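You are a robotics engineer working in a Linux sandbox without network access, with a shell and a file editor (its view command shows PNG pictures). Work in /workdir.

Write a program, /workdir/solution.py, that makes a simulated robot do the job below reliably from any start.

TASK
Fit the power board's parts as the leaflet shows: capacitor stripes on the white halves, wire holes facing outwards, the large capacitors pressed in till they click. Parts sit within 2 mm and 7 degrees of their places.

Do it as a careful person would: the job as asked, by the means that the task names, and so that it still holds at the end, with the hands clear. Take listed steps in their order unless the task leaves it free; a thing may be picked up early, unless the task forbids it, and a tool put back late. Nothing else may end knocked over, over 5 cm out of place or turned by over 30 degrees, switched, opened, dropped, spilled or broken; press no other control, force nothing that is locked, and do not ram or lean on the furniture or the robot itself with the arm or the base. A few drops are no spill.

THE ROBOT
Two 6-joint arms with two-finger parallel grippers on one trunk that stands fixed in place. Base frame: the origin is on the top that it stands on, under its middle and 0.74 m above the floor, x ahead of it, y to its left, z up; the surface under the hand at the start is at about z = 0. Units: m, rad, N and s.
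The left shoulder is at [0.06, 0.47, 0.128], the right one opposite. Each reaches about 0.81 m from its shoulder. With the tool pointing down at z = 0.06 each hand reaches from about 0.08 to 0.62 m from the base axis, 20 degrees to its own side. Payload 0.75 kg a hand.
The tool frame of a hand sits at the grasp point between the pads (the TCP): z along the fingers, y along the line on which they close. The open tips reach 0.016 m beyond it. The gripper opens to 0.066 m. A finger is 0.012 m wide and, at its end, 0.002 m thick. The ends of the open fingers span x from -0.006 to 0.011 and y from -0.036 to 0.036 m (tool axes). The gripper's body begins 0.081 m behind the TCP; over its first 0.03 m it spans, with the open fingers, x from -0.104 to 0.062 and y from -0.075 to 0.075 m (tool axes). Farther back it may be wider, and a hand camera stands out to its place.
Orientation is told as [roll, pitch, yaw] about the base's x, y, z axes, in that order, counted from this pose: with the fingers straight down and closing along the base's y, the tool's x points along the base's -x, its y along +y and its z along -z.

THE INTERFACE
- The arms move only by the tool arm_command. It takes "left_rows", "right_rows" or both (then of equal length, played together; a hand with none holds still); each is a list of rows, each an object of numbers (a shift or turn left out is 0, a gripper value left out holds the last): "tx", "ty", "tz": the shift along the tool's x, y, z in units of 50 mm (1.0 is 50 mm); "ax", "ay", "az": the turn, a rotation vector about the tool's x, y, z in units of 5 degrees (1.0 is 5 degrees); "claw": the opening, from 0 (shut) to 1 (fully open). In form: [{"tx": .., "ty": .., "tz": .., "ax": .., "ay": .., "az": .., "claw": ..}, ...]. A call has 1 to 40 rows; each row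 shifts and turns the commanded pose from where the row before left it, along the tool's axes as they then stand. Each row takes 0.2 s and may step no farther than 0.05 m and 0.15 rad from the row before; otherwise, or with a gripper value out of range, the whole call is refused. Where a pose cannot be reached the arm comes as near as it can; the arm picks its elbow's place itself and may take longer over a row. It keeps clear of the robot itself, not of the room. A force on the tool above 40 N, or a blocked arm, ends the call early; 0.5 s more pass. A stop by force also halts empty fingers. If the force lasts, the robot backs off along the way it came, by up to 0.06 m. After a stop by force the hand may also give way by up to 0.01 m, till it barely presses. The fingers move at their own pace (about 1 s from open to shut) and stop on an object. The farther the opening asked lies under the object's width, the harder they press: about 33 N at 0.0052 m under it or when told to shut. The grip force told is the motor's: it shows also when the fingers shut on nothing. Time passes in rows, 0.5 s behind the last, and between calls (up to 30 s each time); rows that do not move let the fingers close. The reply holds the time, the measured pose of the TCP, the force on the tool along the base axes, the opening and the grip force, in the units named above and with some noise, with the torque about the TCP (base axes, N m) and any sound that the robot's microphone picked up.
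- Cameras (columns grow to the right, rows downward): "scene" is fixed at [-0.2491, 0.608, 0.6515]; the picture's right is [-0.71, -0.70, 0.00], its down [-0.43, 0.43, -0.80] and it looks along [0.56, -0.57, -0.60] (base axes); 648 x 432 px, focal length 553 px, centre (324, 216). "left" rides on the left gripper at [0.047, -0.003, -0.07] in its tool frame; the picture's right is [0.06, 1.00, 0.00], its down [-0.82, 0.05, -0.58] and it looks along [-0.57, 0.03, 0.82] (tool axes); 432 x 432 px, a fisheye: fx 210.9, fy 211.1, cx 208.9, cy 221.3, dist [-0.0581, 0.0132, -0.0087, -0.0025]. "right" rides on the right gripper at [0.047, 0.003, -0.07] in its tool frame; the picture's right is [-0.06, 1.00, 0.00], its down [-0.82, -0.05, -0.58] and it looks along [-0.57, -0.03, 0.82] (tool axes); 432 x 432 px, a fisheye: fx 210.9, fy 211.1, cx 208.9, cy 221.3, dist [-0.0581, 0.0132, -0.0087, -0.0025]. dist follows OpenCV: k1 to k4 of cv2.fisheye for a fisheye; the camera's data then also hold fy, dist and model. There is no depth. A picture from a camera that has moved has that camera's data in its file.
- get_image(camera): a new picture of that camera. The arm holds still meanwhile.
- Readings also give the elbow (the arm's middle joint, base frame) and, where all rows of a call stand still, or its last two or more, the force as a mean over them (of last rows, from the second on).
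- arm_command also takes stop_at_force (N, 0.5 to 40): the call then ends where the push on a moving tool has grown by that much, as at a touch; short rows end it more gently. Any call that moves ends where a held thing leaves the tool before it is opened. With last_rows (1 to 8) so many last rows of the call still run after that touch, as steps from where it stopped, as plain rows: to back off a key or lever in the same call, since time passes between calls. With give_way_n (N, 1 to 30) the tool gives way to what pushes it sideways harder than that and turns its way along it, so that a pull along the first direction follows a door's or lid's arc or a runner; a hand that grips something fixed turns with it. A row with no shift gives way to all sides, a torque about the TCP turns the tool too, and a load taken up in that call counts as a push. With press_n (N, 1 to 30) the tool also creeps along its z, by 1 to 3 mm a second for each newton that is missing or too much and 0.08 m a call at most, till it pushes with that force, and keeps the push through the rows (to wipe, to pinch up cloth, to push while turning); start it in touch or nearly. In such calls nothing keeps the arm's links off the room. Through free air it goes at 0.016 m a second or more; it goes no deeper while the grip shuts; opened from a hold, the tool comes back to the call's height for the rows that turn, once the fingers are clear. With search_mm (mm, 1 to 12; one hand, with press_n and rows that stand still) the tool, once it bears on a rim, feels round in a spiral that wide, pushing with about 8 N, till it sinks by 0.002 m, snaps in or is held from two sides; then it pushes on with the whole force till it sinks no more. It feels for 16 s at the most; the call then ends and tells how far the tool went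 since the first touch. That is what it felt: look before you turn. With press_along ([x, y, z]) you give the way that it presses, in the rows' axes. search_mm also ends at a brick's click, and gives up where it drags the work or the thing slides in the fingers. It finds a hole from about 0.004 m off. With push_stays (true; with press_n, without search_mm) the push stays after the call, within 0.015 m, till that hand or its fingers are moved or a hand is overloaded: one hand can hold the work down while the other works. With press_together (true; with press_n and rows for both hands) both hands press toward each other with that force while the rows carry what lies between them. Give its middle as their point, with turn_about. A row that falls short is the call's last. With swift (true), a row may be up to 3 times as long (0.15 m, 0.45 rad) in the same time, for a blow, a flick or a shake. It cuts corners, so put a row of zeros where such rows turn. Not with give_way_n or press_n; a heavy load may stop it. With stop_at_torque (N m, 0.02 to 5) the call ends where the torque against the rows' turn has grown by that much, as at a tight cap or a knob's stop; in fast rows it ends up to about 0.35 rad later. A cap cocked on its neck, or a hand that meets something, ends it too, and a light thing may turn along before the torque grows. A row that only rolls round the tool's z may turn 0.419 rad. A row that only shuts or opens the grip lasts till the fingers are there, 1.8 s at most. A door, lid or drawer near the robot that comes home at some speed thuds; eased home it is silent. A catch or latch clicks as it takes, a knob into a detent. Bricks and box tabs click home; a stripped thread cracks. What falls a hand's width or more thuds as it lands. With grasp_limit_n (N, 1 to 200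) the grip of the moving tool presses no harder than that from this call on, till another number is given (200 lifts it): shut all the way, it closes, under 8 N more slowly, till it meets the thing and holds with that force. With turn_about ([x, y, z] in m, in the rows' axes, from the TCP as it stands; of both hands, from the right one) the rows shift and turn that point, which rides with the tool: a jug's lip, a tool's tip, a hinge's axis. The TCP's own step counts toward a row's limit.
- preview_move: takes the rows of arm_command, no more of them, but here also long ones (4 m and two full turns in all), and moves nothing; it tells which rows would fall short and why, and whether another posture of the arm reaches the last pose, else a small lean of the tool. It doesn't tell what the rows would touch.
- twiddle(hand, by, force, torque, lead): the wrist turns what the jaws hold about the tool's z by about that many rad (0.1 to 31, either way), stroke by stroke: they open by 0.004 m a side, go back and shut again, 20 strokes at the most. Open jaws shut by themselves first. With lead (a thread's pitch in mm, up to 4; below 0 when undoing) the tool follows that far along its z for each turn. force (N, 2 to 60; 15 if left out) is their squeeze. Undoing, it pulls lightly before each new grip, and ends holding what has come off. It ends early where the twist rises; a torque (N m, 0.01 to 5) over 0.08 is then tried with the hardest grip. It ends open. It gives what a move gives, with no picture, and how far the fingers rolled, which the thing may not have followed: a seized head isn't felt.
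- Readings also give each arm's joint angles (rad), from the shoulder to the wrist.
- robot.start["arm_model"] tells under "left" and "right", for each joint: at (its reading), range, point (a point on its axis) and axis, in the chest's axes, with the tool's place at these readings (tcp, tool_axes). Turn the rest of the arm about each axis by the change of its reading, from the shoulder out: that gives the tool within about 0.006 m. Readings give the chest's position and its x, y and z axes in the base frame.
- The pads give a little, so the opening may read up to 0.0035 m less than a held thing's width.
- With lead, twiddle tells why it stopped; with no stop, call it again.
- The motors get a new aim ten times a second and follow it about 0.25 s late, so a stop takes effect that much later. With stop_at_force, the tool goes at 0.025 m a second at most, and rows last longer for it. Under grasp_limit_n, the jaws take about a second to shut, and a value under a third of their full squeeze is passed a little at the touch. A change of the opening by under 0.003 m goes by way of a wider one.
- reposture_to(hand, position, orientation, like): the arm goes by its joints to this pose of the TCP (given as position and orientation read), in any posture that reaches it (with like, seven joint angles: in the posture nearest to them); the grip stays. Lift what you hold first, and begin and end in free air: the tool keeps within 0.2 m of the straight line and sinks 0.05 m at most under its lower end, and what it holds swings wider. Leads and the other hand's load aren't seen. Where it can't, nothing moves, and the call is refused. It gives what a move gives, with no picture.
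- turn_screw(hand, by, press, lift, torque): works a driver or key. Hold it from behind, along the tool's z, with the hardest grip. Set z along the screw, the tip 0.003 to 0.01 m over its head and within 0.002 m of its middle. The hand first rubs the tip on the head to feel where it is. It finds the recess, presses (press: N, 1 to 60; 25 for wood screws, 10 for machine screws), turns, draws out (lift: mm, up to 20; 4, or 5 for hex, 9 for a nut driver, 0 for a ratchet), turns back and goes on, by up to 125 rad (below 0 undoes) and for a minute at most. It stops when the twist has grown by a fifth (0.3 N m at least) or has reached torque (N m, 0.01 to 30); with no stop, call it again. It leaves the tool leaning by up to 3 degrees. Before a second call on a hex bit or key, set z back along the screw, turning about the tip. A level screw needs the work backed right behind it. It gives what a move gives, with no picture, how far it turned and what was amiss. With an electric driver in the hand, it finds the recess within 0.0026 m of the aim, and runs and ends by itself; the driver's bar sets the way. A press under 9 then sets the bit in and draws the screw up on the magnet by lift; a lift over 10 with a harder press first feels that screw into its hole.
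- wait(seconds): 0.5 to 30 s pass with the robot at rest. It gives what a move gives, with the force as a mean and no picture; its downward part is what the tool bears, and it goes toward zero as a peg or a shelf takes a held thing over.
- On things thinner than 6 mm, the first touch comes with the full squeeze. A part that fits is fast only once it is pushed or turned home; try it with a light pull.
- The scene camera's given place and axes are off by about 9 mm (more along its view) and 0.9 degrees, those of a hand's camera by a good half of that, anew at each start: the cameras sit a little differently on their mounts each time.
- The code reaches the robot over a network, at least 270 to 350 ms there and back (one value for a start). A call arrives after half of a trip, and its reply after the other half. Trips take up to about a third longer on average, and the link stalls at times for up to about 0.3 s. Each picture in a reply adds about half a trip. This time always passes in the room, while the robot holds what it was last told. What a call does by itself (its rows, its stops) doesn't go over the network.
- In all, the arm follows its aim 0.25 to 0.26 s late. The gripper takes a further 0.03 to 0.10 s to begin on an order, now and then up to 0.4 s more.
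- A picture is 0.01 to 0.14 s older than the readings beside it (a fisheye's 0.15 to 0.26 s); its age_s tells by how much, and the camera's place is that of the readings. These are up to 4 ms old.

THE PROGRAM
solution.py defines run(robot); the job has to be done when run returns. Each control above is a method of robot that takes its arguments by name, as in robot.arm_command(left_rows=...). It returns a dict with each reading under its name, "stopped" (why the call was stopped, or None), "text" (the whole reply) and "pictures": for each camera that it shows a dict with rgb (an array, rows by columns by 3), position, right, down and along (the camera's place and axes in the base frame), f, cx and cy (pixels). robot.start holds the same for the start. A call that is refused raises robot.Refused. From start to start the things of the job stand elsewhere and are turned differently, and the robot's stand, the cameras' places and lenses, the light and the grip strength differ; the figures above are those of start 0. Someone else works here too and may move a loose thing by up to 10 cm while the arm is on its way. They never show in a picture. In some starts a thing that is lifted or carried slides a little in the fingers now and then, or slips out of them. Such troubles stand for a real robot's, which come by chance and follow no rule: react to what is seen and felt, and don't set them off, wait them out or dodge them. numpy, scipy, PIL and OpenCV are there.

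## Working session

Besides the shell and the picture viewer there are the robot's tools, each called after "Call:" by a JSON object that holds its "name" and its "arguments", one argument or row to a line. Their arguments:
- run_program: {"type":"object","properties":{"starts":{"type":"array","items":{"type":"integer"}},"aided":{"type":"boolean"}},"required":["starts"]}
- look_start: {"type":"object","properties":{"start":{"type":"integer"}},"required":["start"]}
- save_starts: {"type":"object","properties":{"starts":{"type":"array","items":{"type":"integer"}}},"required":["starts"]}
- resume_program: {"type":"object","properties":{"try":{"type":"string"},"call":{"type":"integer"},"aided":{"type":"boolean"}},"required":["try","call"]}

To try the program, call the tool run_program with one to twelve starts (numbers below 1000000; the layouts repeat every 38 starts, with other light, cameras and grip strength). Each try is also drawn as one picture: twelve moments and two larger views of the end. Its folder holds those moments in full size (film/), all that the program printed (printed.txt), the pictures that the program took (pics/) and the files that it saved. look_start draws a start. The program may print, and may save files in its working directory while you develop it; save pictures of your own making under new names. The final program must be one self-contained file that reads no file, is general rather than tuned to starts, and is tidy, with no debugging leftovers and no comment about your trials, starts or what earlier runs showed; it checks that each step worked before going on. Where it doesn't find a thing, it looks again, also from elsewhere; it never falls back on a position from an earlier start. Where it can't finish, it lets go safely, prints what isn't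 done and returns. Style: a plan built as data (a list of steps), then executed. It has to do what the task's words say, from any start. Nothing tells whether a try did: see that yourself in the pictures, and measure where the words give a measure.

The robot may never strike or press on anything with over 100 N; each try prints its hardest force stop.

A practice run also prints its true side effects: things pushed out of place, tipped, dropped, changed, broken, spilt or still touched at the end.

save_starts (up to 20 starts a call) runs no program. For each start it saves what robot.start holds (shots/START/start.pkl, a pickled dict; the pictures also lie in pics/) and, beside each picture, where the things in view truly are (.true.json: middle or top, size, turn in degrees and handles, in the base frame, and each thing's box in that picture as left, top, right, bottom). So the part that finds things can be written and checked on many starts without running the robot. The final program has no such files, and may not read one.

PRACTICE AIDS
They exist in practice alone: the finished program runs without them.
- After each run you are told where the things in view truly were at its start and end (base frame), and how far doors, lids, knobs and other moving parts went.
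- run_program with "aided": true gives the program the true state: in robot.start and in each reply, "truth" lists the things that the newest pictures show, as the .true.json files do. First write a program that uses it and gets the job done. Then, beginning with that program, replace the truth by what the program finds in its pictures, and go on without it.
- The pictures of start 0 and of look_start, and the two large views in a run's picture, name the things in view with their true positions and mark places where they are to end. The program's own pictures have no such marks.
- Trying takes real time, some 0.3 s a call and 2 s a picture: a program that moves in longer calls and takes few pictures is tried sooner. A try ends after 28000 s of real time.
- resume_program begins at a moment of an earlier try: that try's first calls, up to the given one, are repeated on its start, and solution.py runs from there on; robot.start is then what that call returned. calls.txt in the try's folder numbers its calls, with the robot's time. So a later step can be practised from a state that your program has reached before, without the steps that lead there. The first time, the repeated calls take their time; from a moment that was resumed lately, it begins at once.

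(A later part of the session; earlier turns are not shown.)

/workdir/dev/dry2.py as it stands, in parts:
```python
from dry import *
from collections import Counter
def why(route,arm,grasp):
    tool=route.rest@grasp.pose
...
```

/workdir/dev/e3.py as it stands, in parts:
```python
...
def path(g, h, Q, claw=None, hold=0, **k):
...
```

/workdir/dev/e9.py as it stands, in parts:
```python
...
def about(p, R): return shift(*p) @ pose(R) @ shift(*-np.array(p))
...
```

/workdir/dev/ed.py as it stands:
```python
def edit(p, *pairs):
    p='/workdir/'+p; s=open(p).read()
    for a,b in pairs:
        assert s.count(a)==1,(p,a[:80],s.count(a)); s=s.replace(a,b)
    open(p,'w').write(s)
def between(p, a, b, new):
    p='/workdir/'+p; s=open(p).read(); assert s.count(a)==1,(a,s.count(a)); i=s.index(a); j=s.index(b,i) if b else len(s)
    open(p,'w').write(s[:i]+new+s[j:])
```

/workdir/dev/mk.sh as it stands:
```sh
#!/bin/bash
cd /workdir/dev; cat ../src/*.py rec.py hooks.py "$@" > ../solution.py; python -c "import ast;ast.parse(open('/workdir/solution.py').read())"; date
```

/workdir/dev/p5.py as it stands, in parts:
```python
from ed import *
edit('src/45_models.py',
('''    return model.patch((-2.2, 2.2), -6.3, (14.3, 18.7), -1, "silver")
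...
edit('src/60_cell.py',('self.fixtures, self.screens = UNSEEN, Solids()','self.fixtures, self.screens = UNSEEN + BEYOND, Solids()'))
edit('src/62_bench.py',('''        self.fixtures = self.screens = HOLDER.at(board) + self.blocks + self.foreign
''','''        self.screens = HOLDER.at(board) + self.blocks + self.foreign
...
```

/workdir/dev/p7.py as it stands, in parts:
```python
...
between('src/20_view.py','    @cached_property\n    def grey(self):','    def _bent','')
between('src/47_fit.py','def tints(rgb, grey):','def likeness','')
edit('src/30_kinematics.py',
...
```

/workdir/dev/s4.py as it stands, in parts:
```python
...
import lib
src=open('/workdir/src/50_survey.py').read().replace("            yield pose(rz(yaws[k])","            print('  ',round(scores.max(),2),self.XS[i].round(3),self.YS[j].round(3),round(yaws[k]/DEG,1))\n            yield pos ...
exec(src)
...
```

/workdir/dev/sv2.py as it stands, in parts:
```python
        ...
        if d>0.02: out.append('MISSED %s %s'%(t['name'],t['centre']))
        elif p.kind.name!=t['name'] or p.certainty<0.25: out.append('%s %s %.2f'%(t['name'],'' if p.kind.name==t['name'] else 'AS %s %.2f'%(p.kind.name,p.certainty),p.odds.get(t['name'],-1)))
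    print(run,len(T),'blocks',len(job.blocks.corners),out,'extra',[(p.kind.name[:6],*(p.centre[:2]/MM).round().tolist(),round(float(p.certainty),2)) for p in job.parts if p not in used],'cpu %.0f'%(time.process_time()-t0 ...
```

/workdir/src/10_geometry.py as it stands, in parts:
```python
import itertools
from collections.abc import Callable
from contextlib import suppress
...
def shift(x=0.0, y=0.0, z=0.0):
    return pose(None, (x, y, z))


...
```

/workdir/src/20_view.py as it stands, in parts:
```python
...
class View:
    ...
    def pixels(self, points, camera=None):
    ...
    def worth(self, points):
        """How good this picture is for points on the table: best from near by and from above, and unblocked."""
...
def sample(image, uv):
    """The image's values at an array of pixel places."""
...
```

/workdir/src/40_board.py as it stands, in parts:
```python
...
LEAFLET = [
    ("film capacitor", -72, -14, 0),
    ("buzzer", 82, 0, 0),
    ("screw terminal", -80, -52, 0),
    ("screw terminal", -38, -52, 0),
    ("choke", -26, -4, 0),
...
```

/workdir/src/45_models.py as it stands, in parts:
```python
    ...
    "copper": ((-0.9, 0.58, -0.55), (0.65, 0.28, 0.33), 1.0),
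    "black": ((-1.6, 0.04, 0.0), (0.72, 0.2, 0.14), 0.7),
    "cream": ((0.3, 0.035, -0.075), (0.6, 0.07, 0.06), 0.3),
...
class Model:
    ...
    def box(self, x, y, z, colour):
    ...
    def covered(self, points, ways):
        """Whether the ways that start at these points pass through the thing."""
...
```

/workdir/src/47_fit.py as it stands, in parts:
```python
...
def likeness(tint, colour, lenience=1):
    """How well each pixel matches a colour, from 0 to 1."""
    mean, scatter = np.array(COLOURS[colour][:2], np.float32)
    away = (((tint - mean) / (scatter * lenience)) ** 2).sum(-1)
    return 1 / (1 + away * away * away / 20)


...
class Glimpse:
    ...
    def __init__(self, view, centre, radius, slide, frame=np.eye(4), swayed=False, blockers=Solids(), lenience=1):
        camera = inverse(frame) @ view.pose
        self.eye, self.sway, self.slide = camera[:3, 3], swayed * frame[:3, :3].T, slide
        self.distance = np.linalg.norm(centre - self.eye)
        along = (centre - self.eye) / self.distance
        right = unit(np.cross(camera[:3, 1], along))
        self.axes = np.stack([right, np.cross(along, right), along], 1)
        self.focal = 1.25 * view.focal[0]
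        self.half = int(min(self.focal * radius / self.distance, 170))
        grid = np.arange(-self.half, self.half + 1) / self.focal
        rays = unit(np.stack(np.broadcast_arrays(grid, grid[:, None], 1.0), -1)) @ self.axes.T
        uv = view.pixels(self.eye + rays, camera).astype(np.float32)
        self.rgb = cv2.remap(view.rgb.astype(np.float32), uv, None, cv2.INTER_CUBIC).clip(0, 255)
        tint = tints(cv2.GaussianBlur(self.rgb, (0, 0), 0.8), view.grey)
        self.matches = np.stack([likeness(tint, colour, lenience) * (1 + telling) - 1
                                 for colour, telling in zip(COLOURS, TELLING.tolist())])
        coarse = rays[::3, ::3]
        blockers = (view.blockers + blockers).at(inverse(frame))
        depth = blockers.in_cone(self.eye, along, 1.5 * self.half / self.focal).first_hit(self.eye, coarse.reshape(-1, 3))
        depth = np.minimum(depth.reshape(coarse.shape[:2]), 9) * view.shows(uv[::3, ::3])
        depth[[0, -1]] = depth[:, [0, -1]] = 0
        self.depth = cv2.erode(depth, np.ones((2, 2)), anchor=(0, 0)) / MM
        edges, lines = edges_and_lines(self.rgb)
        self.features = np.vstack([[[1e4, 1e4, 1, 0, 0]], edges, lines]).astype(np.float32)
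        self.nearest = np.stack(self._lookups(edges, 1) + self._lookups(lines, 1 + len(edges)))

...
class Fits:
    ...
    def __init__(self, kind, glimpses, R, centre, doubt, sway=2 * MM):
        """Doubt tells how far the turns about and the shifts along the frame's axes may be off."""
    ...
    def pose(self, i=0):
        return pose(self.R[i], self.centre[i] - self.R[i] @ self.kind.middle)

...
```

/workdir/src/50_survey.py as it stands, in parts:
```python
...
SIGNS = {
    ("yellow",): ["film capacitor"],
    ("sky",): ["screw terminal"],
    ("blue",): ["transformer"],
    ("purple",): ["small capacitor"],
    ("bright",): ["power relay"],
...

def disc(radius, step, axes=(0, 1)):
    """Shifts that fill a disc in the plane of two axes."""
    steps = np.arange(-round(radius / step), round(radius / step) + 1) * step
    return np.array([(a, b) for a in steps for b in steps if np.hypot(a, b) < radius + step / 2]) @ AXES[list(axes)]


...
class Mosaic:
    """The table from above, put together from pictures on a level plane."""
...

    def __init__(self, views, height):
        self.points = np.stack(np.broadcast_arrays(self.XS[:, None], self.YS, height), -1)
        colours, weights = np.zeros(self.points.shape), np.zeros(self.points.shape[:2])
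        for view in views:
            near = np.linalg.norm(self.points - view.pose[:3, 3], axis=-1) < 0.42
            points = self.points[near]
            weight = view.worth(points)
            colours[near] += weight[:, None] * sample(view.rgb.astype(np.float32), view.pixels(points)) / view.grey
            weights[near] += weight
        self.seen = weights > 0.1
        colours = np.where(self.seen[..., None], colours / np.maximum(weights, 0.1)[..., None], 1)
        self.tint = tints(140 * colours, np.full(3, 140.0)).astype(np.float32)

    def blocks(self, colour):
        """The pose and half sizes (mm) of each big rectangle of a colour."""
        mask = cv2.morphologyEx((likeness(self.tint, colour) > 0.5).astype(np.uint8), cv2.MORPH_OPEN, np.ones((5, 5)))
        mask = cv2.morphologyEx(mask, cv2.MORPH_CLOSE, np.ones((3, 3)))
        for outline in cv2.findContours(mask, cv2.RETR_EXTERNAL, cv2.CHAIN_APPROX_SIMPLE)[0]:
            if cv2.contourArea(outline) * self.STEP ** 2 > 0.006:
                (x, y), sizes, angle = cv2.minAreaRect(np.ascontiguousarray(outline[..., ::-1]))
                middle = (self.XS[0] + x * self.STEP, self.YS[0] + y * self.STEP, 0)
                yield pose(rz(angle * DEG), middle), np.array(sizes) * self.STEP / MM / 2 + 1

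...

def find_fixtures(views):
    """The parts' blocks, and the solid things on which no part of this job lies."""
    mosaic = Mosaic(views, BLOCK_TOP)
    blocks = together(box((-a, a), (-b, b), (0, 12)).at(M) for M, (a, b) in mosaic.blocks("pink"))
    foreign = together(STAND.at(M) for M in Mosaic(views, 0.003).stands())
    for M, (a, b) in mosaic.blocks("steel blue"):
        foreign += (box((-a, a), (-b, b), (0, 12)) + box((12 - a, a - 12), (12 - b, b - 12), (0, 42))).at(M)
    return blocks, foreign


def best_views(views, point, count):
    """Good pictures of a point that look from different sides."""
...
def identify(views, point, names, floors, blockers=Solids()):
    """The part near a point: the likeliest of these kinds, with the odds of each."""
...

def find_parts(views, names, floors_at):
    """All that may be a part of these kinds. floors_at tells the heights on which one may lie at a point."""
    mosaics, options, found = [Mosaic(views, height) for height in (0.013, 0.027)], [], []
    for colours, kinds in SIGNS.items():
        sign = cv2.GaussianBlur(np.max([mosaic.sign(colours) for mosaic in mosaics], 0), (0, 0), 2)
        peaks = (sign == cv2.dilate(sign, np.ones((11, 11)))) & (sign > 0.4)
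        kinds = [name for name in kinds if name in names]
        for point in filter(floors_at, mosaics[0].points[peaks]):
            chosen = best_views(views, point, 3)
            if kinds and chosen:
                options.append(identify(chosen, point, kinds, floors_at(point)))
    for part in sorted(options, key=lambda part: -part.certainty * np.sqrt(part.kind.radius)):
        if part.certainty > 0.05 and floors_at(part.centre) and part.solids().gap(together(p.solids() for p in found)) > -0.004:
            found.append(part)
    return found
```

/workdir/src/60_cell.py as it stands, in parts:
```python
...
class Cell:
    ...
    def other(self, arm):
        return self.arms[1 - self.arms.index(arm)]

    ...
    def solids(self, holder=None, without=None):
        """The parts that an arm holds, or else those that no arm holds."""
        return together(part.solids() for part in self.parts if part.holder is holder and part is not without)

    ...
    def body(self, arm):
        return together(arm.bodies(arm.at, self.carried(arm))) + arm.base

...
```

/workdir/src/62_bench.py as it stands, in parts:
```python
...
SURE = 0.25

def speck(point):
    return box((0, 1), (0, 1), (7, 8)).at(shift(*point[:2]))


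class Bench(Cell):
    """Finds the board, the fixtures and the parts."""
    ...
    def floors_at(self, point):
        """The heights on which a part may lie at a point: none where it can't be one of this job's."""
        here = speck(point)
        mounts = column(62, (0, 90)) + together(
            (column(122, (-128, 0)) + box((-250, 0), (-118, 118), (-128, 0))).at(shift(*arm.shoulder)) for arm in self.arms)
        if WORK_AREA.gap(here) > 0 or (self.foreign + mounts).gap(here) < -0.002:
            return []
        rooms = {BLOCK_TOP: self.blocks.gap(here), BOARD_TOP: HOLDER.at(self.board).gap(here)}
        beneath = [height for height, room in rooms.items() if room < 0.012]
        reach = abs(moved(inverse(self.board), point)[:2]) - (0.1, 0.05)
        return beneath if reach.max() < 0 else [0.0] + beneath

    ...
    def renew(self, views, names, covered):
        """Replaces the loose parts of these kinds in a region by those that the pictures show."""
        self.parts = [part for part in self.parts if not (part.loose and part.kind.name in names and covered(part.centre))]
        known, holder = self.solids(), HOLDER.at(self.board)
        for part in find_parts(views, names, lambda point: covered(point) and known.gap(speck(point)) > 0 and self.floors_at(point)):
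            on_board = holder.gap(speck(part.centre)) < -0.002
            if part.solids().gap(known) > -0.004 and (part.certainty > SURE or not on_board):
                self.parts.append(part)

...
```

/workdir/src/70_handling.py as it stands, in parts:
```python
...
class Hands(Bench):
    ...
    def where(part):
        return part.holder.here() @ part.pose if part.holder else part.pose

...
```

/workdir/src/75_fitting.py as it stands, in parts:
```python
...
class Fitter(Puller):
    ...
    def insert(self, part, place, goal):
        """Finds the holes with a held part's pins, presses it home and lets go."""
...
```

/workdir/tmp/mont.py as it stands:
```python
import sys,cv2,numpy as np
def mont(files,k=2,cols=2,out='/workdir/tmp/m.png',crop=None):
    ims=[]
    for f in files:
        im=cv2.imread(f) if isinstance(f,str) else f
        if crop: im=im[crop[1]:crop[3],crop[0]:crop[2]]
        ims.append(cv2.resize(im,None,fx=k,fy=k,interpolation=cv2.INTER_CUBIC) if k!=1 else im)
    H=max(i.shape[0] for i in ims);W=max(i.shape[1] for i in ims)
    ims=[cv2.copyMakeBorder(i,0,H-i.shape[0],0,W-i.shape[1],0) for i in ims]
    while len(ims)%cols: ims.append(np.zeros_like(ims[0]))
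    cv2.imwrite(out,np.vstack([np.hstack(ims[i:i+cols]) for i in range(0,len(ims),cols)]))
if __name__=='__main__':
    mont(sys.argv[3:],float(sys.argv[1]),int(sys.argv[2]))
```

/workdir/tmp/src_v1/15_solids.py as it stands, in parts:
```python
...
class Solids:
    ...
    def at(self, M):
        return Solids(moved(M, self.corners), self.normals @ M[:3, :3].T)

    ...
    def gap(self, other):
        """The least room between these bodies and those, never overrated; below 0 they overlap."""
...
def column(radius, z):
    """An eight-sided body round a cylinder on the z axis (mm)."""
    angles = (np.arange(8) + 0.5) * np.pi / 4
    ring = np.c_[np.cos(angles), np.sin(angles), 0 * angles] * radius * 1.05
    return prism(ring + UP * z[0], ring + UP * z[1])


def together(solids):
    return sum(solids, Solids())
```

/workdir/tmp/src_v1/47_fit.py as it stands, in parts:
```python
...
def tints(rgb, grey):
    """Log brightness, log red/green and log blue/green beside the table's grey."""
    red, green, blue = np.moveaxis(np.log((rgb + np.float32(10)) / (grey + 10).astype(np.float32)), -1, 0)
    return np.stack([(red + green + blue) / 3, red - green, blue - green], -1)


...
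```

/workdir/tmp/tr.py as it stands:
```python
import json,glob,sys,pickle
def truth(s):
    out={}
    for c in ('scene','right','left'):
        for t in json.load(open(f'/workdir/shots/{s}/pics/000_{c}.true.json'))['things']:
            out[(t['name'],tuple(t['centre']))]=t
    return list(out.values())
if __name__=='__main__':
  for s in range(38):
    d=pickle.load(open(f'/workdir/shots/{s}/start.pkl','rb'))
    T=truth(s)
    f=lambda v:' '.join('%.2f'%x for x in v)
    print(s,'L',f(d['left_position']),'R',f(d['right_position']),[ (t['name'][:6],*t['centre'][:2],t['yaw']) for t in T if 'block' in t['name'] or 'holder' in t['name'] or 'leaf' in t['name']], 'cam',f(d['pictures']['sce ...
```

```bash
cd /workdir; cat src/75_*.py src/80_*.py; cat dev/hooks.py; cat dev/j2.py
```

```text
# ---------------------------------------------------------------- fitting a part to the board

PIN_TIPS = shift(z=-PIN_DEPTH)
ENTERED = 0.0028
CLICKING = "large capacitor"


@dataclass(eq=False)
class Place:
    """A place of the leaflet, the part that is in it, and whether that was seen to sit well."""
    name: str
    x: float
    y: float
    degrees: float
    part: Part = None
    clicked: bool = False
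    done: bool = False

    def __str__(self):
        return f"the {self.name} at ({self.x}, {self.y}) mm of the board"

    def poses(self, board):
        """The poses in which a part is right here."""
        return [board @ place_pose(self.x, self.y, self.degrees + angle) for angle in KINDS[self.name].turns]


class HoleSearch:
    """Where the holes may lie beside the aim, after the pins have missed them at some points."""

    STEP = 0.25 * MM
    GRID = np.stack(np.meshgrid(*[np.arange(-20, 21) * STEP] * 2), -1)

    def __init__(self):
        squared = (self.GRID ** 2).sum(-1)
        self.odds = np.exp(-squared / (2 * (0.7 * MM) ** 2)) + 0.04 * np.exp(-squared / (2 * (1.8 * MM) ** 2))

    def missed(self, point):
        self.odds *= 1 - 0.9 / (1 + (np.linalg.norm(self.GRID - point, axis=-1) / MM) ** 8)

    def best(self):
        return self.GRID.reshape(-1, 2)[cv2.GaussianBlur(self.odds, (0, 0), 0.9 * MM / self.STEP).argmax()]


class Fitter(Puller):
    """Puts held parts into the board and sees to it that they sit well."""

    def peck(self, part, aim):
        """Sets a part's pins down lightly on a point of the board. Tells where their tips end up."""
        arm, tips = part.holder, part.pose @ PIN_TIPS
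        arm.move([shift(z=0.005) @ aim @ inverse(tips)], rest=1)
        arm.settle(aim, within(1.3, 0.45, 0.45), tips, loose=(1,), tries=3)
        arm.sink(tips, aim[2, 3] - PIN_DEPTH)
        if (arm.here() @ tips)[2, 3] > aim[2, 3] - ENTERED:
            arm.bear(9 if part.kind.name == CLICKING else 3, tips)
        return (arm.here() @ tips)[:3, 3]

    def press(self, arm, tip, place):
        """Presses a part home: lightly, or ever harder till it clicks. A stop by force ends that."""
        with suppress(Trouble):
            for force in (10, 16, 21, 25) if place.name == CLICKING else (7,):
                if force < 12 or not arm.clicked:
                    arm.bear(force, tip)
        place.clicked |= arm.clicked

    def insert(self, part, place, goal):
        """Finds the holes with a held part's pins, presses it home and lets go."""
        arm, local, search = part.holder, inverse(self.board) @ goal, HoleSearch()
        arm.clicked = place.clicked = False
        for count in range(12):
            if count % 3 == 0:
                above = shift(z=0.014) if count else LIFTED
                if count:
                    arm.move([above @ goal @ inverse(part.pose)], rest=1)
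                else:
                    self.travel(arm, arm.reach(above @ goal @ inverse(part.pose)), rest=2)
                view = self.look(arm)
                self.track_board(view)
                goal = self.board @ local
                if self.slide(part, view) > 0.0011:
                    part.measured = False
                    arm.move([LIFTED @ goal @ inverse(part.pose)])
                    return
            tips = moved(inverse(goal), self.peck(part, goal @ shift(*search.best())))
            if tips[2] < -ENTERED:
                break
            search.missed(tips[:2])
        else:
            self.board_in_doubt = True
            raise Trouble(f"the pins of the {place.name} did not find their holes")
        self.press(arm, part.pose, place)
        place.part, part.fitted = part, True
        self.release(part)

    def seating(self, place, views):
        """Where a fitted part is seen to be, in its place's frame, or None if it does not show there."""
        part, kind = place.part, place.part.kind
        goal = min(place.poses(self.board), key=lambda goal: apart(goal, part.pose)[1])
        centre, neighbours = moved(goal, kind.middle), self.solids(None, part)
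        glimpses = [Glimpse(view, centre, kind.radius + 0.016, 0.3 * MM, blockers=neighbours, lenience=SHADED) for view in views]
        fits = Fits(kind, glimpses, [goal[:3, :3]] * 4, centre + np.arange(4)[:, None] * 0.002 * UP, [0.08, 0.08, 0.05, 0.0015, 0.0015, 0.003])
        fits.vary(HALF_TURNS[:2]).shake(3, 0.06, 0.001)
        fits.bonus = 30.0 * (np.einsum("hij,ij->h", fits.R, goal[:3, :3]) > 2)
        fits.draw(3, 2, 1.5, 1.2, 1).rank(1, 1)
        if fits.share[0] < 0.25:
            return None
        return min((inverse(right) @ fits.pose() for right in place.poses(self.board)), key=lambda M: apart(M, np.eye(4))[1])

    def press_home(self, place, seen):
        """Presses on a fitted part's top with shut fingers."""
        part = place.part
        top = (place.poses(self.board)[0] @ shift(z=seen[2, 3] + part.kind.size[2]))[:3, 3]
        plan = self.poking(part, [top + UP * 0.003])
        if plan:
            arm, (tool,) = plan
            self.travel(arm, arm.reach(LIFTED @ tool), 0.0)
            arm.move([tool], rest=1)
            arm.settle(tool, within(3, 1, 1.5))
            arm.clicked = False
            arm.sink(FINGERTIPS, top[2] - seen[2, 3] - 0.003)
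            self.press(arm, FINGERTIPS, place)
            arm.move([LIFTED @ tool])

    def confirm(self, place, views=()):
        """Looks whether a part sits well. It is pressed if it stands high, and counts as loose again if it is astray."""
        views, point = list(views), moved(place.poses(self.board)[0], place.part.kind.middle)
        for pressed in (False, True):
            for count in (2, 4):
                for _ in range(count - len(views)):
                    views += filter(None, [self.look_at(self.nearest_arm(point), point, 0.13, views)])
                seen = self.seating(place, views)
                if seen is not None and sits_well(seen, 1.35 if pressed else 1):
                    break
            if seen is not None and sits_well(seen, 1.35 if pressed else 1) and (pressed or place.clicked or place.name != CLICKING):
                place.done, place.part.pose = True, min(place.poses(self.board), key=lambda goal: apart(goal, place.part.pose)[1])
                return
            if pressed or seen is None or np.hypot(*seen[:2, 3]) > 0.003 or apart(seen, np.eye(4))[1] > 20 * DEG:
                break
            self.press_home(place, seen)
            views = []
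        place.part.fitted, place.part, place.done = False, None, False
        self.board_in_doubt = True
        raise Trouble(f"{place} does not sit well")


def sits_well(seen, slack):
    distance, angle = apart(seen, np.eye(4))
    return distance < slack * 0.0014 and angle < slack * 5 * DEG


# ---------------------------------------------------------------- the job

class Job(Fitter):
    """The steps of the plan, and what to do when one of them fails."""

    def __init__(self, robot):
        super().__init__(robot)
        self.places = [Place(*entry) for entry in LEAFLET]

    def advance(self, place):
        """Makes the next move that brings a part to a place."""
        part = self.held(*self.arms)
        if part and (part.kind.name != place.name or part.troubles > 3):
            return self.put_down(part)
        if self.board_in_doubt:
            return self.find_board()
        if place.part:
            return self.confirm(place)
        part = part or self.locate(place.name, sum(other.name == place.name and not other.part for other in self.places))
        if part.loose and (block := self.block_under(part)):
            return self.pull_out(part, block)
        route = Route(self, part, place.poses(self.board))
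        holds = route.find()
        if part.loose:
            holds = holds or route.starts()
            return self.pick(holds[0], part, route.spin) if holds else self.shove(part)
        if not part.measured and (len(holds) < 2 or part.troubles):
            return self.inspect(part)
        if len(holds) > 1:
            return self.hand_over(holds[1], part, route.spin)
        if not holds:
            return self.put_down(part)
        return self.insert(part, place, route.placing(part.holder, holds[0].grasp)[1])

    def fit(self, place):
        for _ in range(16):
            if place.done:
                return
            self.advance(place)
        raise Trouble(f"no headway with {place}")

    def review(self):
        """Looks over the whole board from several sides, and again at any part that does not seem to sit well."""
        views = []
        for x in (-0.06, 0.0, 0.06):
            point, pair = moved(self.board, (x, 0, 0.015)), []
            for _ in range(2):
                pair += filter(None, [self.look_at(self.nearest_arm(point), point, 0.16, pair)])
            views += pair
        self.track_board(views[-1])
        for place in self.places:
            if place.part:
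                seen = self.seating(place, best_views(views, place.part.centre, 4))
                place.done = seen is not None and sits_well(seen, 1)

    def draw_back(self):
        """Frees both hands and takes them out of the way."""
        if part := self.held(*self.arms):
            self.put_down(part)
        for arm in self.arms:
            self.park(arm)

    def recover(self):
        """Gets the hands clear after a trouble, and looks for a part that has slipped out."""
        part, lost = self.held(*self.arms), False
        if part:
            part.troubles, part.measured = part.troubles + 1, False
            lost = part.holder.opening < part.width - 0.004
        if lost:
            part.pose, part.holder = self.where(part), None
            part.pose = shift(z=-part.foot) @ part.pose
        for arm in sorted(self.arms, key=lambda arm: bool(self.held(arm))):
            if clearance(arm, arm.at, self.carried(arm), self.scenery() + self.body(self.other(arm))) < 0.012:
                with suppress(Trouble):
                    if self.held(arm):
                        arm.move([LIFTED @ arm.here()])
                    else:
                        self.let_go(arm, arm.opening + 0.006)
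        for arm in self.arms:
            self.park(arm)
        if lost:
            self.search(part.kind.name, part.centre)

    def attempt(self, step):
        """Does a step, again and again if it fails. Tells whether it was done."""
        for _ in range(step.tries):
            try:
                step.action(*step.arguments)
                return True
            except (Trouble, self.robot.Refused) as trouble:
                print(f"{step.title}: {trouble}")
                with suppress(Trouble, self.robot.Refused):
                    self.recover()
        return False


@dataclass
class Step:
    """A step of the plan. Without one that is vital, those after it make no sense."""
    title: str
    action: Callable
    arguments: tuple = ()
    tries: int = 3
    vital: bool = False


def make_plan(job):
    return [
        Step("find the board and calibrate the arms", job.calibrate, vital=True),
        Step("find the parts", job.survey, vital=True),
        *(Step(f"fit {place}", job.fit, (place,), tries=8) for place in job.places),
        Step("look over the board", job.review),
        *(Step(f"make sure of {place}", job.fit, (place,), tries=4) for place in job.places),
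    ]


def run(robot):
    job = Job(robot)
    try:
        for step in make_plan(job):
            if not job.attempt(step) and step.vital:
                break
    finally:
        job.attempt(Step("draw the hands back", job.draw_back))
        undone = [str(place) for place in job.places if not place.done]
        print("Not done: " + "; ".join(undone) if undone else "All parts are fitted.")

import time, traceback, functools
_T = open('trace.txt', 'w'); _S = dict(r=None, fits=None, depth=0)
def clock(): r = _S['r']; return r.last.get('clock', 0) if r else 0
def T(*a): print('%4.0f %s' % (clock(), ' ' * _S['depth']), *a, file=_T, flush=True)
def sounds(rep): return [l for l in rep['text'].split('\n') if not l.startswith(('left', 'right', 'chest', 'clock', 'stopped in'))]
def keep(what, obj):
    r = _S['r']; r.extra.setdefault('kept', []).append((what, len(r.log), obj))
def pack(fits):
    return dict(kind=fits.kind.name, R=fits.R, centre=fits.centre, strayed=fits.strayed, firmness=fits.firmness, score=fits.score, share=fits.share, glimpses=[g.args for g in fits.glimpses])
def hook(cls, name):
    def deco(f):
        old = cls.__dict__[name]; static = isinstance(old, staticmethod); old = old.__func__ if static else old
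        def new(*a, **k): return f(old, *a, **k)
        setattr(cls, name, staticmethod(new) if static else new)
    return deco
def nest(old, *a, **k):
    _S['depth'] += 1
    try: return old(*a, **k)
    finally: _S['depth'] -= 1
@hook(Glimpse, '__init__')
def _(old, self, view, centre, radius, slide, frame=np.eye(4), swayed=False, blockers=Solids(), lenience=1):
    old(self, view, centre, radius, slide, frame, swayed, blockers, lenience); B = view.blockers + blockers
    self.args = (getattr(view, 'call', None), view.pose, (B.corners.astype(np.float32), B.normals.astype(np.float32)), centre, radius, slide, frame, swayed, lenience)
@hook(Arm, 'look')
def _(old, self):
    v = old(self); v.call = len(self.robot.log); self.robot.log[-1]['pose'] = v.pose; return v
@hook(Arm, 'read')
def _(old, self, reply):
    old(self, reply)
    if reply.get('heard'): T('HEARD', reply['heard'])
    if reply.get('stopped'): T('STOPPED', self.side, reply['stopped'])
@hook(Fits, 'rank')
def _(old, self, *a): _S['fits'] = self; return old(self, *a)
def true_of(name, near):
    for e in _S['r'].log[::-1]:
        if e['kind'] == 'pic':
            ts = [t for t in e['rep'].get('truth', []) if t['name'] == name]
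            return min(ts, key=lambda t: np.linalg.norm(np.array(t['centre']) - near), default=None)
def desc(h): G = h.grasp.pose; return '%s(%.0f,%.0f,h%.0f)' % (h.arm.side[0], np.arccos(np.clip(-G[2, 2], -1, 1)) / DEG, np.arctan2(G[1, 1], G[0, 1]) / DEG % 180, moved(G, PAD)[2] / MM)
def tw(M, n=1): e = to_twist(M); return '%s %s' % ((e[:3] / DEG).round(n), (e[3:] / MM).round(1))
def change(kind, before, after): return '%s %s' % ((rotvec(after[:3, :3] @ before[:3, :3].T) / DEG).round(), ((moved(after, kind.middle) - moved(before, kind.middle)) / MM).round(1))
def pdesc(p): return '%s %s t%.0f foot %.1f' % (p.kind.name, (p.centre / MM).round(), np.arccos(np.clip(p.pose[2, 2], -1, 1)) / DEG, p.foot / MM)
@hook(Bench, 'calibrate')
def _(old, self):
    nest(old, self); T('calibrated', len(self.calibration.sightings), tw(self.board), 'cpu %.0f' % time.process_time())
    _S['r'].extra.update(errors={a.side: a.errors for a in self.arms}, board=self.board)
@hook(Bench, 'survey')
def _(old, self): nest(old, self); T('surveyed', len(self.parts), 'blocks', len(self.blocks.corners), 'cpu %.0f' % time.process_time()); keep('scene', dict(parts=[(p.kind.name, p.pose, p.odds) for p in self.parts], fixtures=self.fixtures.corners))
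@hook(Bench, 'search')
def _(old, self, name, point): T('SEARCH', name, point); nest(old, self, name, point)
@hook(Bench, 'examine')
def _(old, self, part):
    found = nest(old, self, part); keep('examine', pack(_S['fits']))
    t = found and true_of(found.kind.name, found.centre)
    T('examined', part.kind.name, '%.2f' % part.certainty, '->', found and '%s %.2f' % (pdesc(found), found.certainty), t and 'true %s t%s' % ((np.array(t['centre']) / MM).round(), t['tilt'])); return found
@hook(Bench, 'find_board')
def _(old, self): b = self.board; T('FIND BOARD'); nest(old, self); T('board moved', tw(inverse(b) @ self.board))
@hook(BoardPattern, 'refine')
def _(old, self, view, board, blockers):
    new, q = old(self, view, board, blockers); T('board q %.2f' % q, (to_twist(inverse(board) @ new)[2:5] / [DEG, MM, MM]).round(2)); return new, q
@hook(Route, 'find')
def _(old, self): t = time.process_time(); ch = old(self); T('route', *map(desc, ch), '%.1f' % ch[-1].cost if ch else '', 'cpu %.1f' % (time.process_time() - t)); return ch
@hook(Hands, 'spot')
def _(old, self, arm, part):
    before = self.where(part)
    try: return old(self, arm, part)
    finally: f = _S['fits']; keep('spot', pack(f)); T('spot %.2f' % f.share[0], change(part.kind, before, f.pose()))
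@hook(Hands, 'close_on')
def _(old, self, hold, part, grasp): old(self, hold, part, grasp); T('closed', desc(hold), 'width %.1f/%.1f' % (part.width / MM, hold.grasp.width / MM))
@hook(Hands, 'slide')
def _(old, self, part, view): s = old(self, part, view); keep('slide', pack(_S['fits'])); T('slide %.1f share %.2f' % (s / MM, _S['fits'].share[0])); return s
@hook(Hands, 'inspect')
def _(old, self, part):
    before = part.pose; _S['fits'] = None
    try: old(self, part)
    finally:
        f = _S['fits']
        if f:
            keep('held', pack(f)); rival = [s for s, R in zip(f.score, f.R) if np.sum(R * f.R[0]) < 2.7]
            T('held %.2f' % f.share[0], '%.0f' % f.score[0], 'rival %.0f' % rival[0] if rival else '', change(part.kind, before, f.pose()), 'sway', (f.strayed[0, 6:9] / MM).round(1))
for _name in ('put_down', 'shove'):
    @hook(Hands, _name)
    def _(old, self, part, name=_name): T(name.upper(), part.kind.name); nest(old, self, part)
@hook(Puller, 'rocking_hold')
def _(old, self, route, block):
    t = time.process_time(); h, s = old(self, route, block); w = route.rest[:3, :3] @ h.grasp.pose[:3, 1]
    T('rocking', desc(h), 'way %.0f' % (np.arctan2(w[1], w[0]) / DEG), [round(v / DEG) for v in s], 'cpu %.1f' % (time.process_time() - t)); return h, s
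@hook(Puller, 'tip')
def _(old, part, grasp, frame, goal):
    a = part.holder; n = len(_S['r'].log)
    try: ok = None; ok = old(part, grasp, frame, goal); return ok
    finally:
        R = [e['rep'] for e in _S['r'].log[n:]]; now = inverse(frame) @ a.here() @ inverse(grasp.pose)
        T('tip %.0f' % (goal / DEG), ok, 'at %.0f z%.1f' % (np.arcsin(grasp.pose[:3, 1] @ now[:3, 2]) / DEG, now[2, 3] / MM), 'w', *['%.1f' % ((r[a.side + '_grip_width'] - part.width) / MM) for r in R], 'F', *['%.0f' % r[a.side + '_contact_force'][2] for r in R], 'M%.2f' % max(np.linalg.norm(r[a.side + '_wrist_torque']) for r in R))
_agreement = agreement
def agreement(a, b): _S['agree'] = _agreement(a, b); return _S['agree']
@hook(Puller, 'comes_free')
def _(old, self, part):
    a = part.holder; o = a.opening; tool = a.here(); free = old(self, part); f = []
    for e in [e for e in _S['r'].log if e['kind'] == 'pic'][-2:]:
        near = (tool @ part.pose)[:3, 3]; ts = [t for t in e['rep'].get('truth', []) if 'block' in t['name']]
        t = min(ts, key=lambda t: np.linalg.norm(np.array(t['centre']) - near), default=None); f.append(t and (round(t['centre'][2] / MM), t['tilt']))
    keep('free', dict(call=len(_S['r'].log), tool=tool, pose=part.pose, kind=part.kind.name))
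    T('free', free, '%.2f' % _S['agree'], 'block', f, 'opening %.1f %.1f' % (o / MM, a.opening / MM)); return free
@hook(Fitter, 'peck')
def _(old, self, part, aim):
    p = old(self, part, aim); a = part.holder; e = inverse(self._goal()) @ a.here() @ part.pose @ PIN_TIPS
    T('peck', 'aim', (moved(inverse(self._goal()), aim[:3, 3])[:2] / MM).round(1), 'hover', _S['hover'], 'end', tw(e), 'F%.0f' % a.reply[a.side + '_contact_force'][2]); return p
@hook(Arm, 'sink')
def _(old, self, tip, height):
    if _S.get('goal'): _S['hover'] = tw(inverse(_S['goal']()) @ self.here() @ tip)
    old(self, tip, height)
@hook(Fitter, 'insert')
def _(old, self, part, place, goal):
    local = inverse(self.board) @ goal; self._goal = _S['goal'] = lambda: self.board @ local; _S['part'] = part
    T('insert', 'tilt %.0f' % (tilt_of(goal @ inverse(part.pose)) / DEG)); nest(old, self, part, place, goal)
@hook(Arm, 'bear')
def _(old, self, force, tip=np.eye(4)):
    old(self, force, tip)
    if force and _S.get('goal'): T('bear', force, tw(inverse(_S['goal']()) @ self.here() @ tip), 'F%.0f' % self.reply[self.side + '_contact_force'][2])
def board_truth(job, place):
    b = true_of('power board holder', job.board[:3, 3])
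    t = true_of(place.name, place.poses(job.board)[0][:3, 3])
    if not (b and t): return ''
    yaw = rotvec(job.board[:3, :3])[2]; d = rz(-yaw) @ (np.array(t['centre']) - b['centre']) / MM - [place.x, place.y, 0]
    return 'true %s z%+.1f yaw %.0f tilt %s' % (d[:2].round(1), t['centre'][2] / MM - 22 - (KINDS[place.name].size[2] / MM - 6) / 2, (t['yaw'] - yaw / DEG - place.degrees + 45) % 90 - 45, t['tilt'])
@hook(Fitter, 'seating')
def _(old, self, place, views):
    s = old(self, place, views); f = _S['fits']; keep('seat', pack(f))
    T('seat', place.name, len(views), '%.2f' % f.share[0], s is not None and tw(s), board_truth(self, place)); return s
@hook(Fitter, 'press_home')
def _(old, self, place, seen): T('PRESS HOME'); nest(old, self, place, seen)
@hook(Job, 'attempt')
def _(old, self, step):
    if not (step.title.startswith('make sure') and step.arguments[0].done): T('==', step.title, 'cpu %.0f' % time.process_time())
    action = step.action
    def traced(*a):
        try: action(*a)
        except (Trouble, self.robot.Refused) as e: T('TROUBLE', e, [f.name for f in traceback.extract_tb(e.__traceback__) if f.name not in ('new', '_', 'nest', 'traced')][-4:]); raise
        except Exception: T('CRASH', traceback.format_exc()); raise
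    return old(self, Step(step.title, traced, step.arguments, step.tries, step.vital))
@hook(Job, 'recover')
def _(old, self):
    try: nest(old, self)
    except (Trouble, self.robot.Refused) as e: T('TROUBLE IN RECOVERY', e); raise
_job_run = run
def run(robot):
    r = _S['r'] = Recorder(robot)
    try: main(r)
    finally: r.dump(); T('end cpu %.0f' % time.process_time())

def main(r):
    job = Job(r)
    for step in make_plan(job)[:2]: job.attempt(step)
    over = lambda p: job.blocks.gap(speck(p.centre)) < 0.0
    wedged = [p for p in job.parts if p.certainty > 0.15 and over(p)]; T('wedged', *map(pdesc, wedged))
    old = job.locate
    def locate(name, wanted):
        for p in [p for p in job.parts if p.loose and p.kind.name == name and over(p)]:
            f = job.examine(p)
            if f and f.kind.name == name: return f
        return old(name, wanted)
    job.locate = locate; names = [p.kind.name for p in wedged]
    for place in job.places:
        if place.name in names:
            names.remove(place.name); job.attempt(Step(f"fit {place}", job.fit, (place,), tries=3))
    job.attempt(Step('back', job.draw_back))
```

```bash
cd /workdir; cat dev/lib.py; cat dev/ed.py; ls runs | tail -n 40; du -sh runs; df -h . | tail -n 1
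```

```text
import glob as _g, os as _o
_o.environ.setdefault('OPENBLAS_NUM_THREADS','1')
for _f in sorted(_g.glob('/workdir/src/*.py')): exec(compile(open(_f).read(),_f,'exec'))
import sys,glob,json,pickle
sys.path.insert(0,'/workdir/tmp')
from mont import mont
from tr import truth
np.set_printoptions(precision=3,suppress=True,linewidth=200)
def save(name,im,k=1):
    if k!=1: im=cv2.resize(im,None,fx=k,fy=k,interpolation=cv2.INTER_CUBIC)
    cv2.imwrite('/workdir/tmp/'+name+'.png',np.ascontiguousarray(im[...,::-1] if im.ndim==3 else im))
def load_old(run):
    L=pickle.load(open(f'/workdir/runs/{run}/log.pkl','rb')); out=[]; last=L['start']
    K={h:Kinematics(h,L['start']) for h in SIDE}
    for e in L['log']:
        if e['kind']=='pic':
            v=View(e['rep']['pictures'][e['cam']]); v.read=last; v.tag=e.get('tag'); v.truth=e['rep'].get('truth'); out.append(v); v.name=e['cam']
            if e['cam'] in K:
                v.arm=K[e['cam']]; v.joints=v.arm.nominal_joints(v.told@inverse(v.arm.told_mount)); v.opening=last[e['cam']+'_grip_width']
        else: last=e['rep']
    return L,K,out
def load(run):
    L=pickle.load(open(f'/workdir/runs/{run}/log.pkl','rb')); out=[]; last=L['start']
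    K={h:Kinematics(h,L['start']) for h in SIDE}
    files=sorted((f for f in glob.glob(f'/workdir/runs/{run}/pics/*.png') if not f.split('/')[-1].startswith('000_')),key=lambda f:int(f.split('/')[-1].split('_')[0]))
    for h in K:
        if 'errors' in L['extra']: K[h].set_errors(L['extra']['errors'][h])
    for i,e in enumerate(L['log']):
        if e['kind']=='pic':
            p=e['rep']['pictures'][e['cam']]
            if p['rgb'] is None:
                f=files[len(out)]; assert e['cam'] in f; p={**p,'rgb':cv2.imread(f)[...,::-1]}
            v=View(p,K[e['cam']].grey if e['cam'] in K else None); v.read=last; v.tag=e.get('tag'); v.truth=e['rep'].get('truth'); out.append(v); v.name=e['cam']; v.call=i+1; v.hands=e.get('hands')
            if e['cam'] in K:
                v.arm=K[e['cam']]; v.joints=v.arm.nominal_joints(v.told@inverse(v.arm.told_mount)); v.opening=last[e['cam']+'_grip_width']; v.pose=v.arm.camera(v.joints)
        else: last=e['rep']
    return L,K,out
def gam(im,g=0.6): return np.clip((im/255.)**g*255,0,255).astype(np.uint8)
def crop(v,c,half=0.035,n=300,camera=None):
    M=v.pose if camera is None else camera
    c=np.array(c,float); z=unit(c-M[:3,3]); x=unit(M[:3,0]-z*(z@M[:3,0])); y=np.cross(z,x)
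    a,b=np.meshgrid(*[np.linspace(-half,half,n)]*2)
    uv=v.pixels(c+a[...,None]*x+b[...,None]*y,M).astype(np.float32)
    return cv2.remap(v.rgb,uv[...,0],uv[...,1],cv2.INTER_CUBIC)
def sheet(ims,cols,k=1): mont([np.ascontiguousarray(i[...,::-1]) for i in ims],k,cols)
def blockers_of(v):
    return fingers(round(v.opening,3)).at(v.arm.tool(v.joints)) if v.arm is not None else Solids()
def overlay(fits,n,i=0,k=3,plain=False):
    g=fits.glimpses[n]
    im=cv2.resize(gam(g.rgb),None,fx=k,fy=k,interpolation=cv2.INTER_CUBIC)
    if plain: return im
    import copy; f=copy.copy(fits); f.keep([i])
    _,R,eyes=f.stance(n); P,D,Ln,sorts,seen=f.kind.model.outline(eyes)
    X=(P-eyes[:,None])@R.transpose(0,2,1); uv,free=g.project(X)
    for p,s,t in zip(uv[0],(seen&free)[0],sorts[0]):
        if s: cv2.circle(im,tuple(int(x) for x in ((p+0.5)*k-0.5)*16),int(6*k),[(0,255,0),(255,0,0),(255,255,0),(0,255,255)][t],-1,cv2.LINE_AA,4)
    return im
def close_sets(runs=(7,11,21,22,23,25,4,36)):
    for run in runs:
        L,K,V=load(f'016_start{run}'); T={}
        for v in V:
            for t in v.truth or []: T[(t['name'],tuple(t['centre']))]=t
        for t in L['start']['truth']: T[(t['name'],tuple(t['centre']))]=t
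        for tag in dict.fromkeys(v.tag for v in V if isinstance(v.tag,tuple)):
            yield run,T[tag],[v for v in V if v.tag==tag],[v for v in V if v.tag in('survey','cal')]
def explain(f,i=0):
    import copy; f=copy.copy(f); f.keep([i]); s='prior %.0f'%-(f.firmness*f.strayed**2).sum()
    for n,g in enumerate(f.glimpses):
        h,_,uv,nr,lk,l,sort=g.edge_points(*f.stance(n)); _,d,w=g.pair(uv,nr,lk); fo=w*np.exp(-d**2)
        h,uv,c,a=g.surface_points(*f.stance(n)); x,y=np.rint(uv).astype(int).T
        s+=' |'+''.join(' %s %.0f/%.0f'%('FCMP'[j],(fo*l)[sort==j].sum(),l[sort==j].sum()) for j in range(4))+' col %.0f/%.0f'%((a*g.matches[c,y,x]).sum(),(a*TELLING[c]).sum())
    print('%.0f'%f.score[0],s,(f.strayed[0,9:]/MM).round(1))
def blockers_of(v):
    if v.arm is None: return Solids()
    B=(fingers(round(v.opening,3))+PALM[[0,2,3]]).at(v.arm.tool(v.joints))
    for h,(M,o,q) in (v.hands or {}).items():
        if h!=v.name: B=B+together(v.others[h].bodies(q,hand(round(o,3))))
    return B+POST+together(k.base for k in v.others.values())+v.arm.bodies(v.joints,Solids())[1]
_load=load
def load(run):
    L,K,V=_load(run)
    for v in V: v.others=K; v.blockers=blockers_of(v)
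    return L,K,V
def kept(run):
    L,K,V=load(run); by={v.call:v for v in V}; out=[]
    for what,call,p in L['extra'].get('kept',[]):
        if not isinstance(p,dict) or 'glimpses' not in p: continue
        def make(p=p):
            G=[]
            for c,P,B,centre,radius,slide,frame,swayed,*more in p['glimpses']:
                v=by[c]; v.pose=P; v.blockers=Solids(*(b.astype(float) for b in B)); v.clear=None; G.append(Glimpse(v,centre,radius,slide,frame,swayed,Solids(),*more)); G[-1].view=v
            f=Fits(KINDS[p['kind']],G,p['R'],p['centre'],[1]*6); f.strayed,f.firmness,f.score,f.share=p['strayed'],p['firmness'],p['score'],p['share']; return f
        out.append((what,by[p['glimpses'][0][0]].read['clock'],p['kind'],make))
    return L,K,V,out
def fit(im,n=260): return cv2.resize(im,(n,n),interpolation=cv2.INTER_AREA)
def edit(p, *pairs):
    p='/workdir/'+p; s=open(p).read()
    for a,b in pairs:
        assert s.count(a)==1,(p,a[:80],s.count(a)); s=s.replace(a,b)
    open(p,'w').write(s)
def between(p, a, b, new):
    p='/workdir/'+p; s=open(p).read(); assert s.count(a)==1,(a,s.count(a)); i=s.index(a); j=s.index(b,i) if b else len(s)
    open(p,'w').write(s[:i]+new+s[j:])
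015_start5
015_start6
016_start11
016_start21
016_start22
016_start23
016_start25
016_start36
016_start4
016_start7
017_start21
017_start25
018_start21
018_start25
019_start1
019_start2
019_start3
019_start4
019_start5
019_start6
020_start1
020_start2
020_start3
021_start0
022_start0
022_start2
022_start4
023_start27
024_start0
024_start15
024_start19
024_start2
024_start20
024_start27
024_start29
024_start34
024_start35
024_start4
024_start5
024_start6
1.9G	runs
/dev/vda        252G  3.6G   78G   5% /
```

```bash
cd /workdir; which git; mkdir -p bak; cp -r src bak/src_1400; cat > tmp/e1.py <<'EOF'
import sys; sys.path.insert(0,'/workdir/dev')
from ed import *
edit('src/45_models.py',('"black": ((-1.6, 0.04, 0.0)','"black": ((-1.4, 0.04, 0.0)'))
edit('src/47_fit.py',('''np.stack([likeness(tint, colour, lenience) * (1 + telling) - 1
                                 for''','''np.stack([telling * likeness(tint, colour, lenience) + likeness(tint, colour, max(lenience, 1.5)) - 1
                                 for'''))
between('src/50_survey.py','    def __init__(self, views, height):','    def blocks(self','''    def __init__(self, views, height):
        self.points = np.stack(np.broadcast_arrays(self.XS[:, None], self.YS, height), -1)
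        self.views = views
        colours, weights = np.zeros(self.points.shape), np.zeros(self.points.shape[:2])
        for view in views:
            near = np.linalg.norm(self.points - view.pose[:3, 3], axis=-1) < 0.42
            points = self.points[near]
            weight = view.worth(points)
            colours[near] += weight[:, None] * sample(view.rgb.astype(np.float32), view.pixels(points)) / view.grey
            weights[near] += weight
        self.seen = weights > 0.1
        colours = np.where(self.seen[..., None], colours / np.maximum(weights, 0.1)[..., None], 1)
        self.tint = tints(140 * colours, np.full(3, 140.0)).astype(np.float32)

''')
between('src/50_survey.py','\n\ndef find_fixtures','def find_fixtures','''
    def oddness(self):
        """How much each place differs from its surroundings, whatever its colour."""
        total, weights, small = 0, 0.1, np.ones((3, 3))
        for view in self.views:
            rgb, weight = sample(view.rgb, view.pixels(self.points)), np.sqrt(view.worth(self.points))
            tint = tints(rgb, view.grey)
            unlike = np.linalg.norm((tint - tints(cv2.medianBlur(rgb, 25), view.grey)) / (0.35, 0.15, 0.15), axis=-1)
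            odd = cv2.morphologyEx(np.minimum(unlike, 1) * (1 - likeness(tint, "pink")), cv2.MORPH_OPEN, small)
            total, weights = total + weight * odd, weights + weight
        return cv2.morphologyEx(total / weights, cv2.MORPH_OPEN, small)

    def peaks(self, sign):
        """The points at which a sign is strong, and stronger than round about."""
        sign = cv2.GaussianBlur(sign, (0, 0), 2)
        return self.points[(sign == cv2.dilate(sign, np.ones((11, 11)))) & (sign > 0.4)]


''')
between('src/50_survey.py','def find_parts',None,'''def find_parts(views, wanted, floors_at, solid):
    """All that may be one of the wanted parts (a count for each kind). If too few show by their colours, all odd spots are tried.

    floors_at tells the heights on which a part may lie at a point. No part reaches into what is solid.
    """
    def options_at(points, names):
        sights = ((best_views(views, point, 3), point) for point in points if names and floors_at(point))
        parts = (identify(chosen, point, names, floors_at(point)) for chosen, point in sights if chosen)
        return [part for part in parts if part.certainty > 0.05 and floors_at(part.centre)
                and part.kind.body.at(part.pose).gap(solid) > -0.005]

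    def distinct(options):
        kept = []
        for part in sorted(options, key=lambda part: -part.certainty * np.sqrt(part.kind.radius)):
            if part.solids().gap(together(other.solids() for other in kept)) > -0.004:
                kept.append(part)
        return kept

    low, high = Mosaic(views, 0.014), Mosaic(views, 0.027)
    found = distinct(part for colours, names in SIGNS.items() for part in options_at(
        low.peaks(np.maximum(low.sign(colours), high.sign(colours))), [name for name in names if name in wanted]))
    clear = [part for part in found if part.certainty > 0.45]
    missing = [name for name, count in wanted.items() if sum(part.kind.name == name for part in clear) < count]
    taken = together(part.solids() for part in clear)
    odd = [point for point in low.peaks(low.oddness()) if taken.gap(speck(point)) > 0.008] if missing else []
    return distinct(found + options_at(odd, missing))
''')
edit('src/62_bench.py',('''def speck(point):
    return box((0, 1), (0, 1), (7, 8)).at(shift(*point[:2]))


''',''),('column(122, (-128, 0))','column(105, (-128, 0))'),
('''        for part in find_parts(views, names, lambda point: covered(point) and known.gap(speck(point)) > 0 and self.floors_at(point)):
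''','''        wanted = Counter(name for name, *_ in LEAFLET if name in names) - Counter(part.kind.name for part in self.parts)

        def floors_at(point):
            return covered(point) and known.gap(speck(point)) > 0 and self.floors_at(point)

        for part in find_parts(views, {name: wanted[name] for name in names}, floors_at, known + holder + self.foreign):
'''),('''            on_board = holder.gap(speck(part.centre)) < -0.002
            if part.solids().gap(known) > -0.004 and (part.certainty > SURE or not on_board):
''','''            if part.certainty > SURE or holder.gap(speck(part.centre)) > -0.002:
'''))
edit('src/50_survey.py',('def disc(radius','''def speck(point):
    return box((0, 1), (0, 1), (7, 8)).at(shift(*point[:2]))


def disc(radius'''))
edit('src/10_geometry.py',('from collections.abc','from collections import Counter\nfrom collections.abc'))
EOF
python tmp/e1.py; cd dev; sed -i "s/p.certainty<0.25/p.certainty<0.4/" sv2.py; (python sv2.py 0 > ../tmp/a0.txt 2>&1 & python sv2.py 1 > ../tmp/a1.txt 2>&1; wait); cat ../tmp/a0.txt ../tmp/a1.txt
```

```text
Still running in the background as job /tmp/bash_jobs.1000/151d59eca5fb (pid 8635).which: no git in (/usr/local/sbin:/usr/local/bin:/usr/sbin:/usr/bin:/sbin:/bin)
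```

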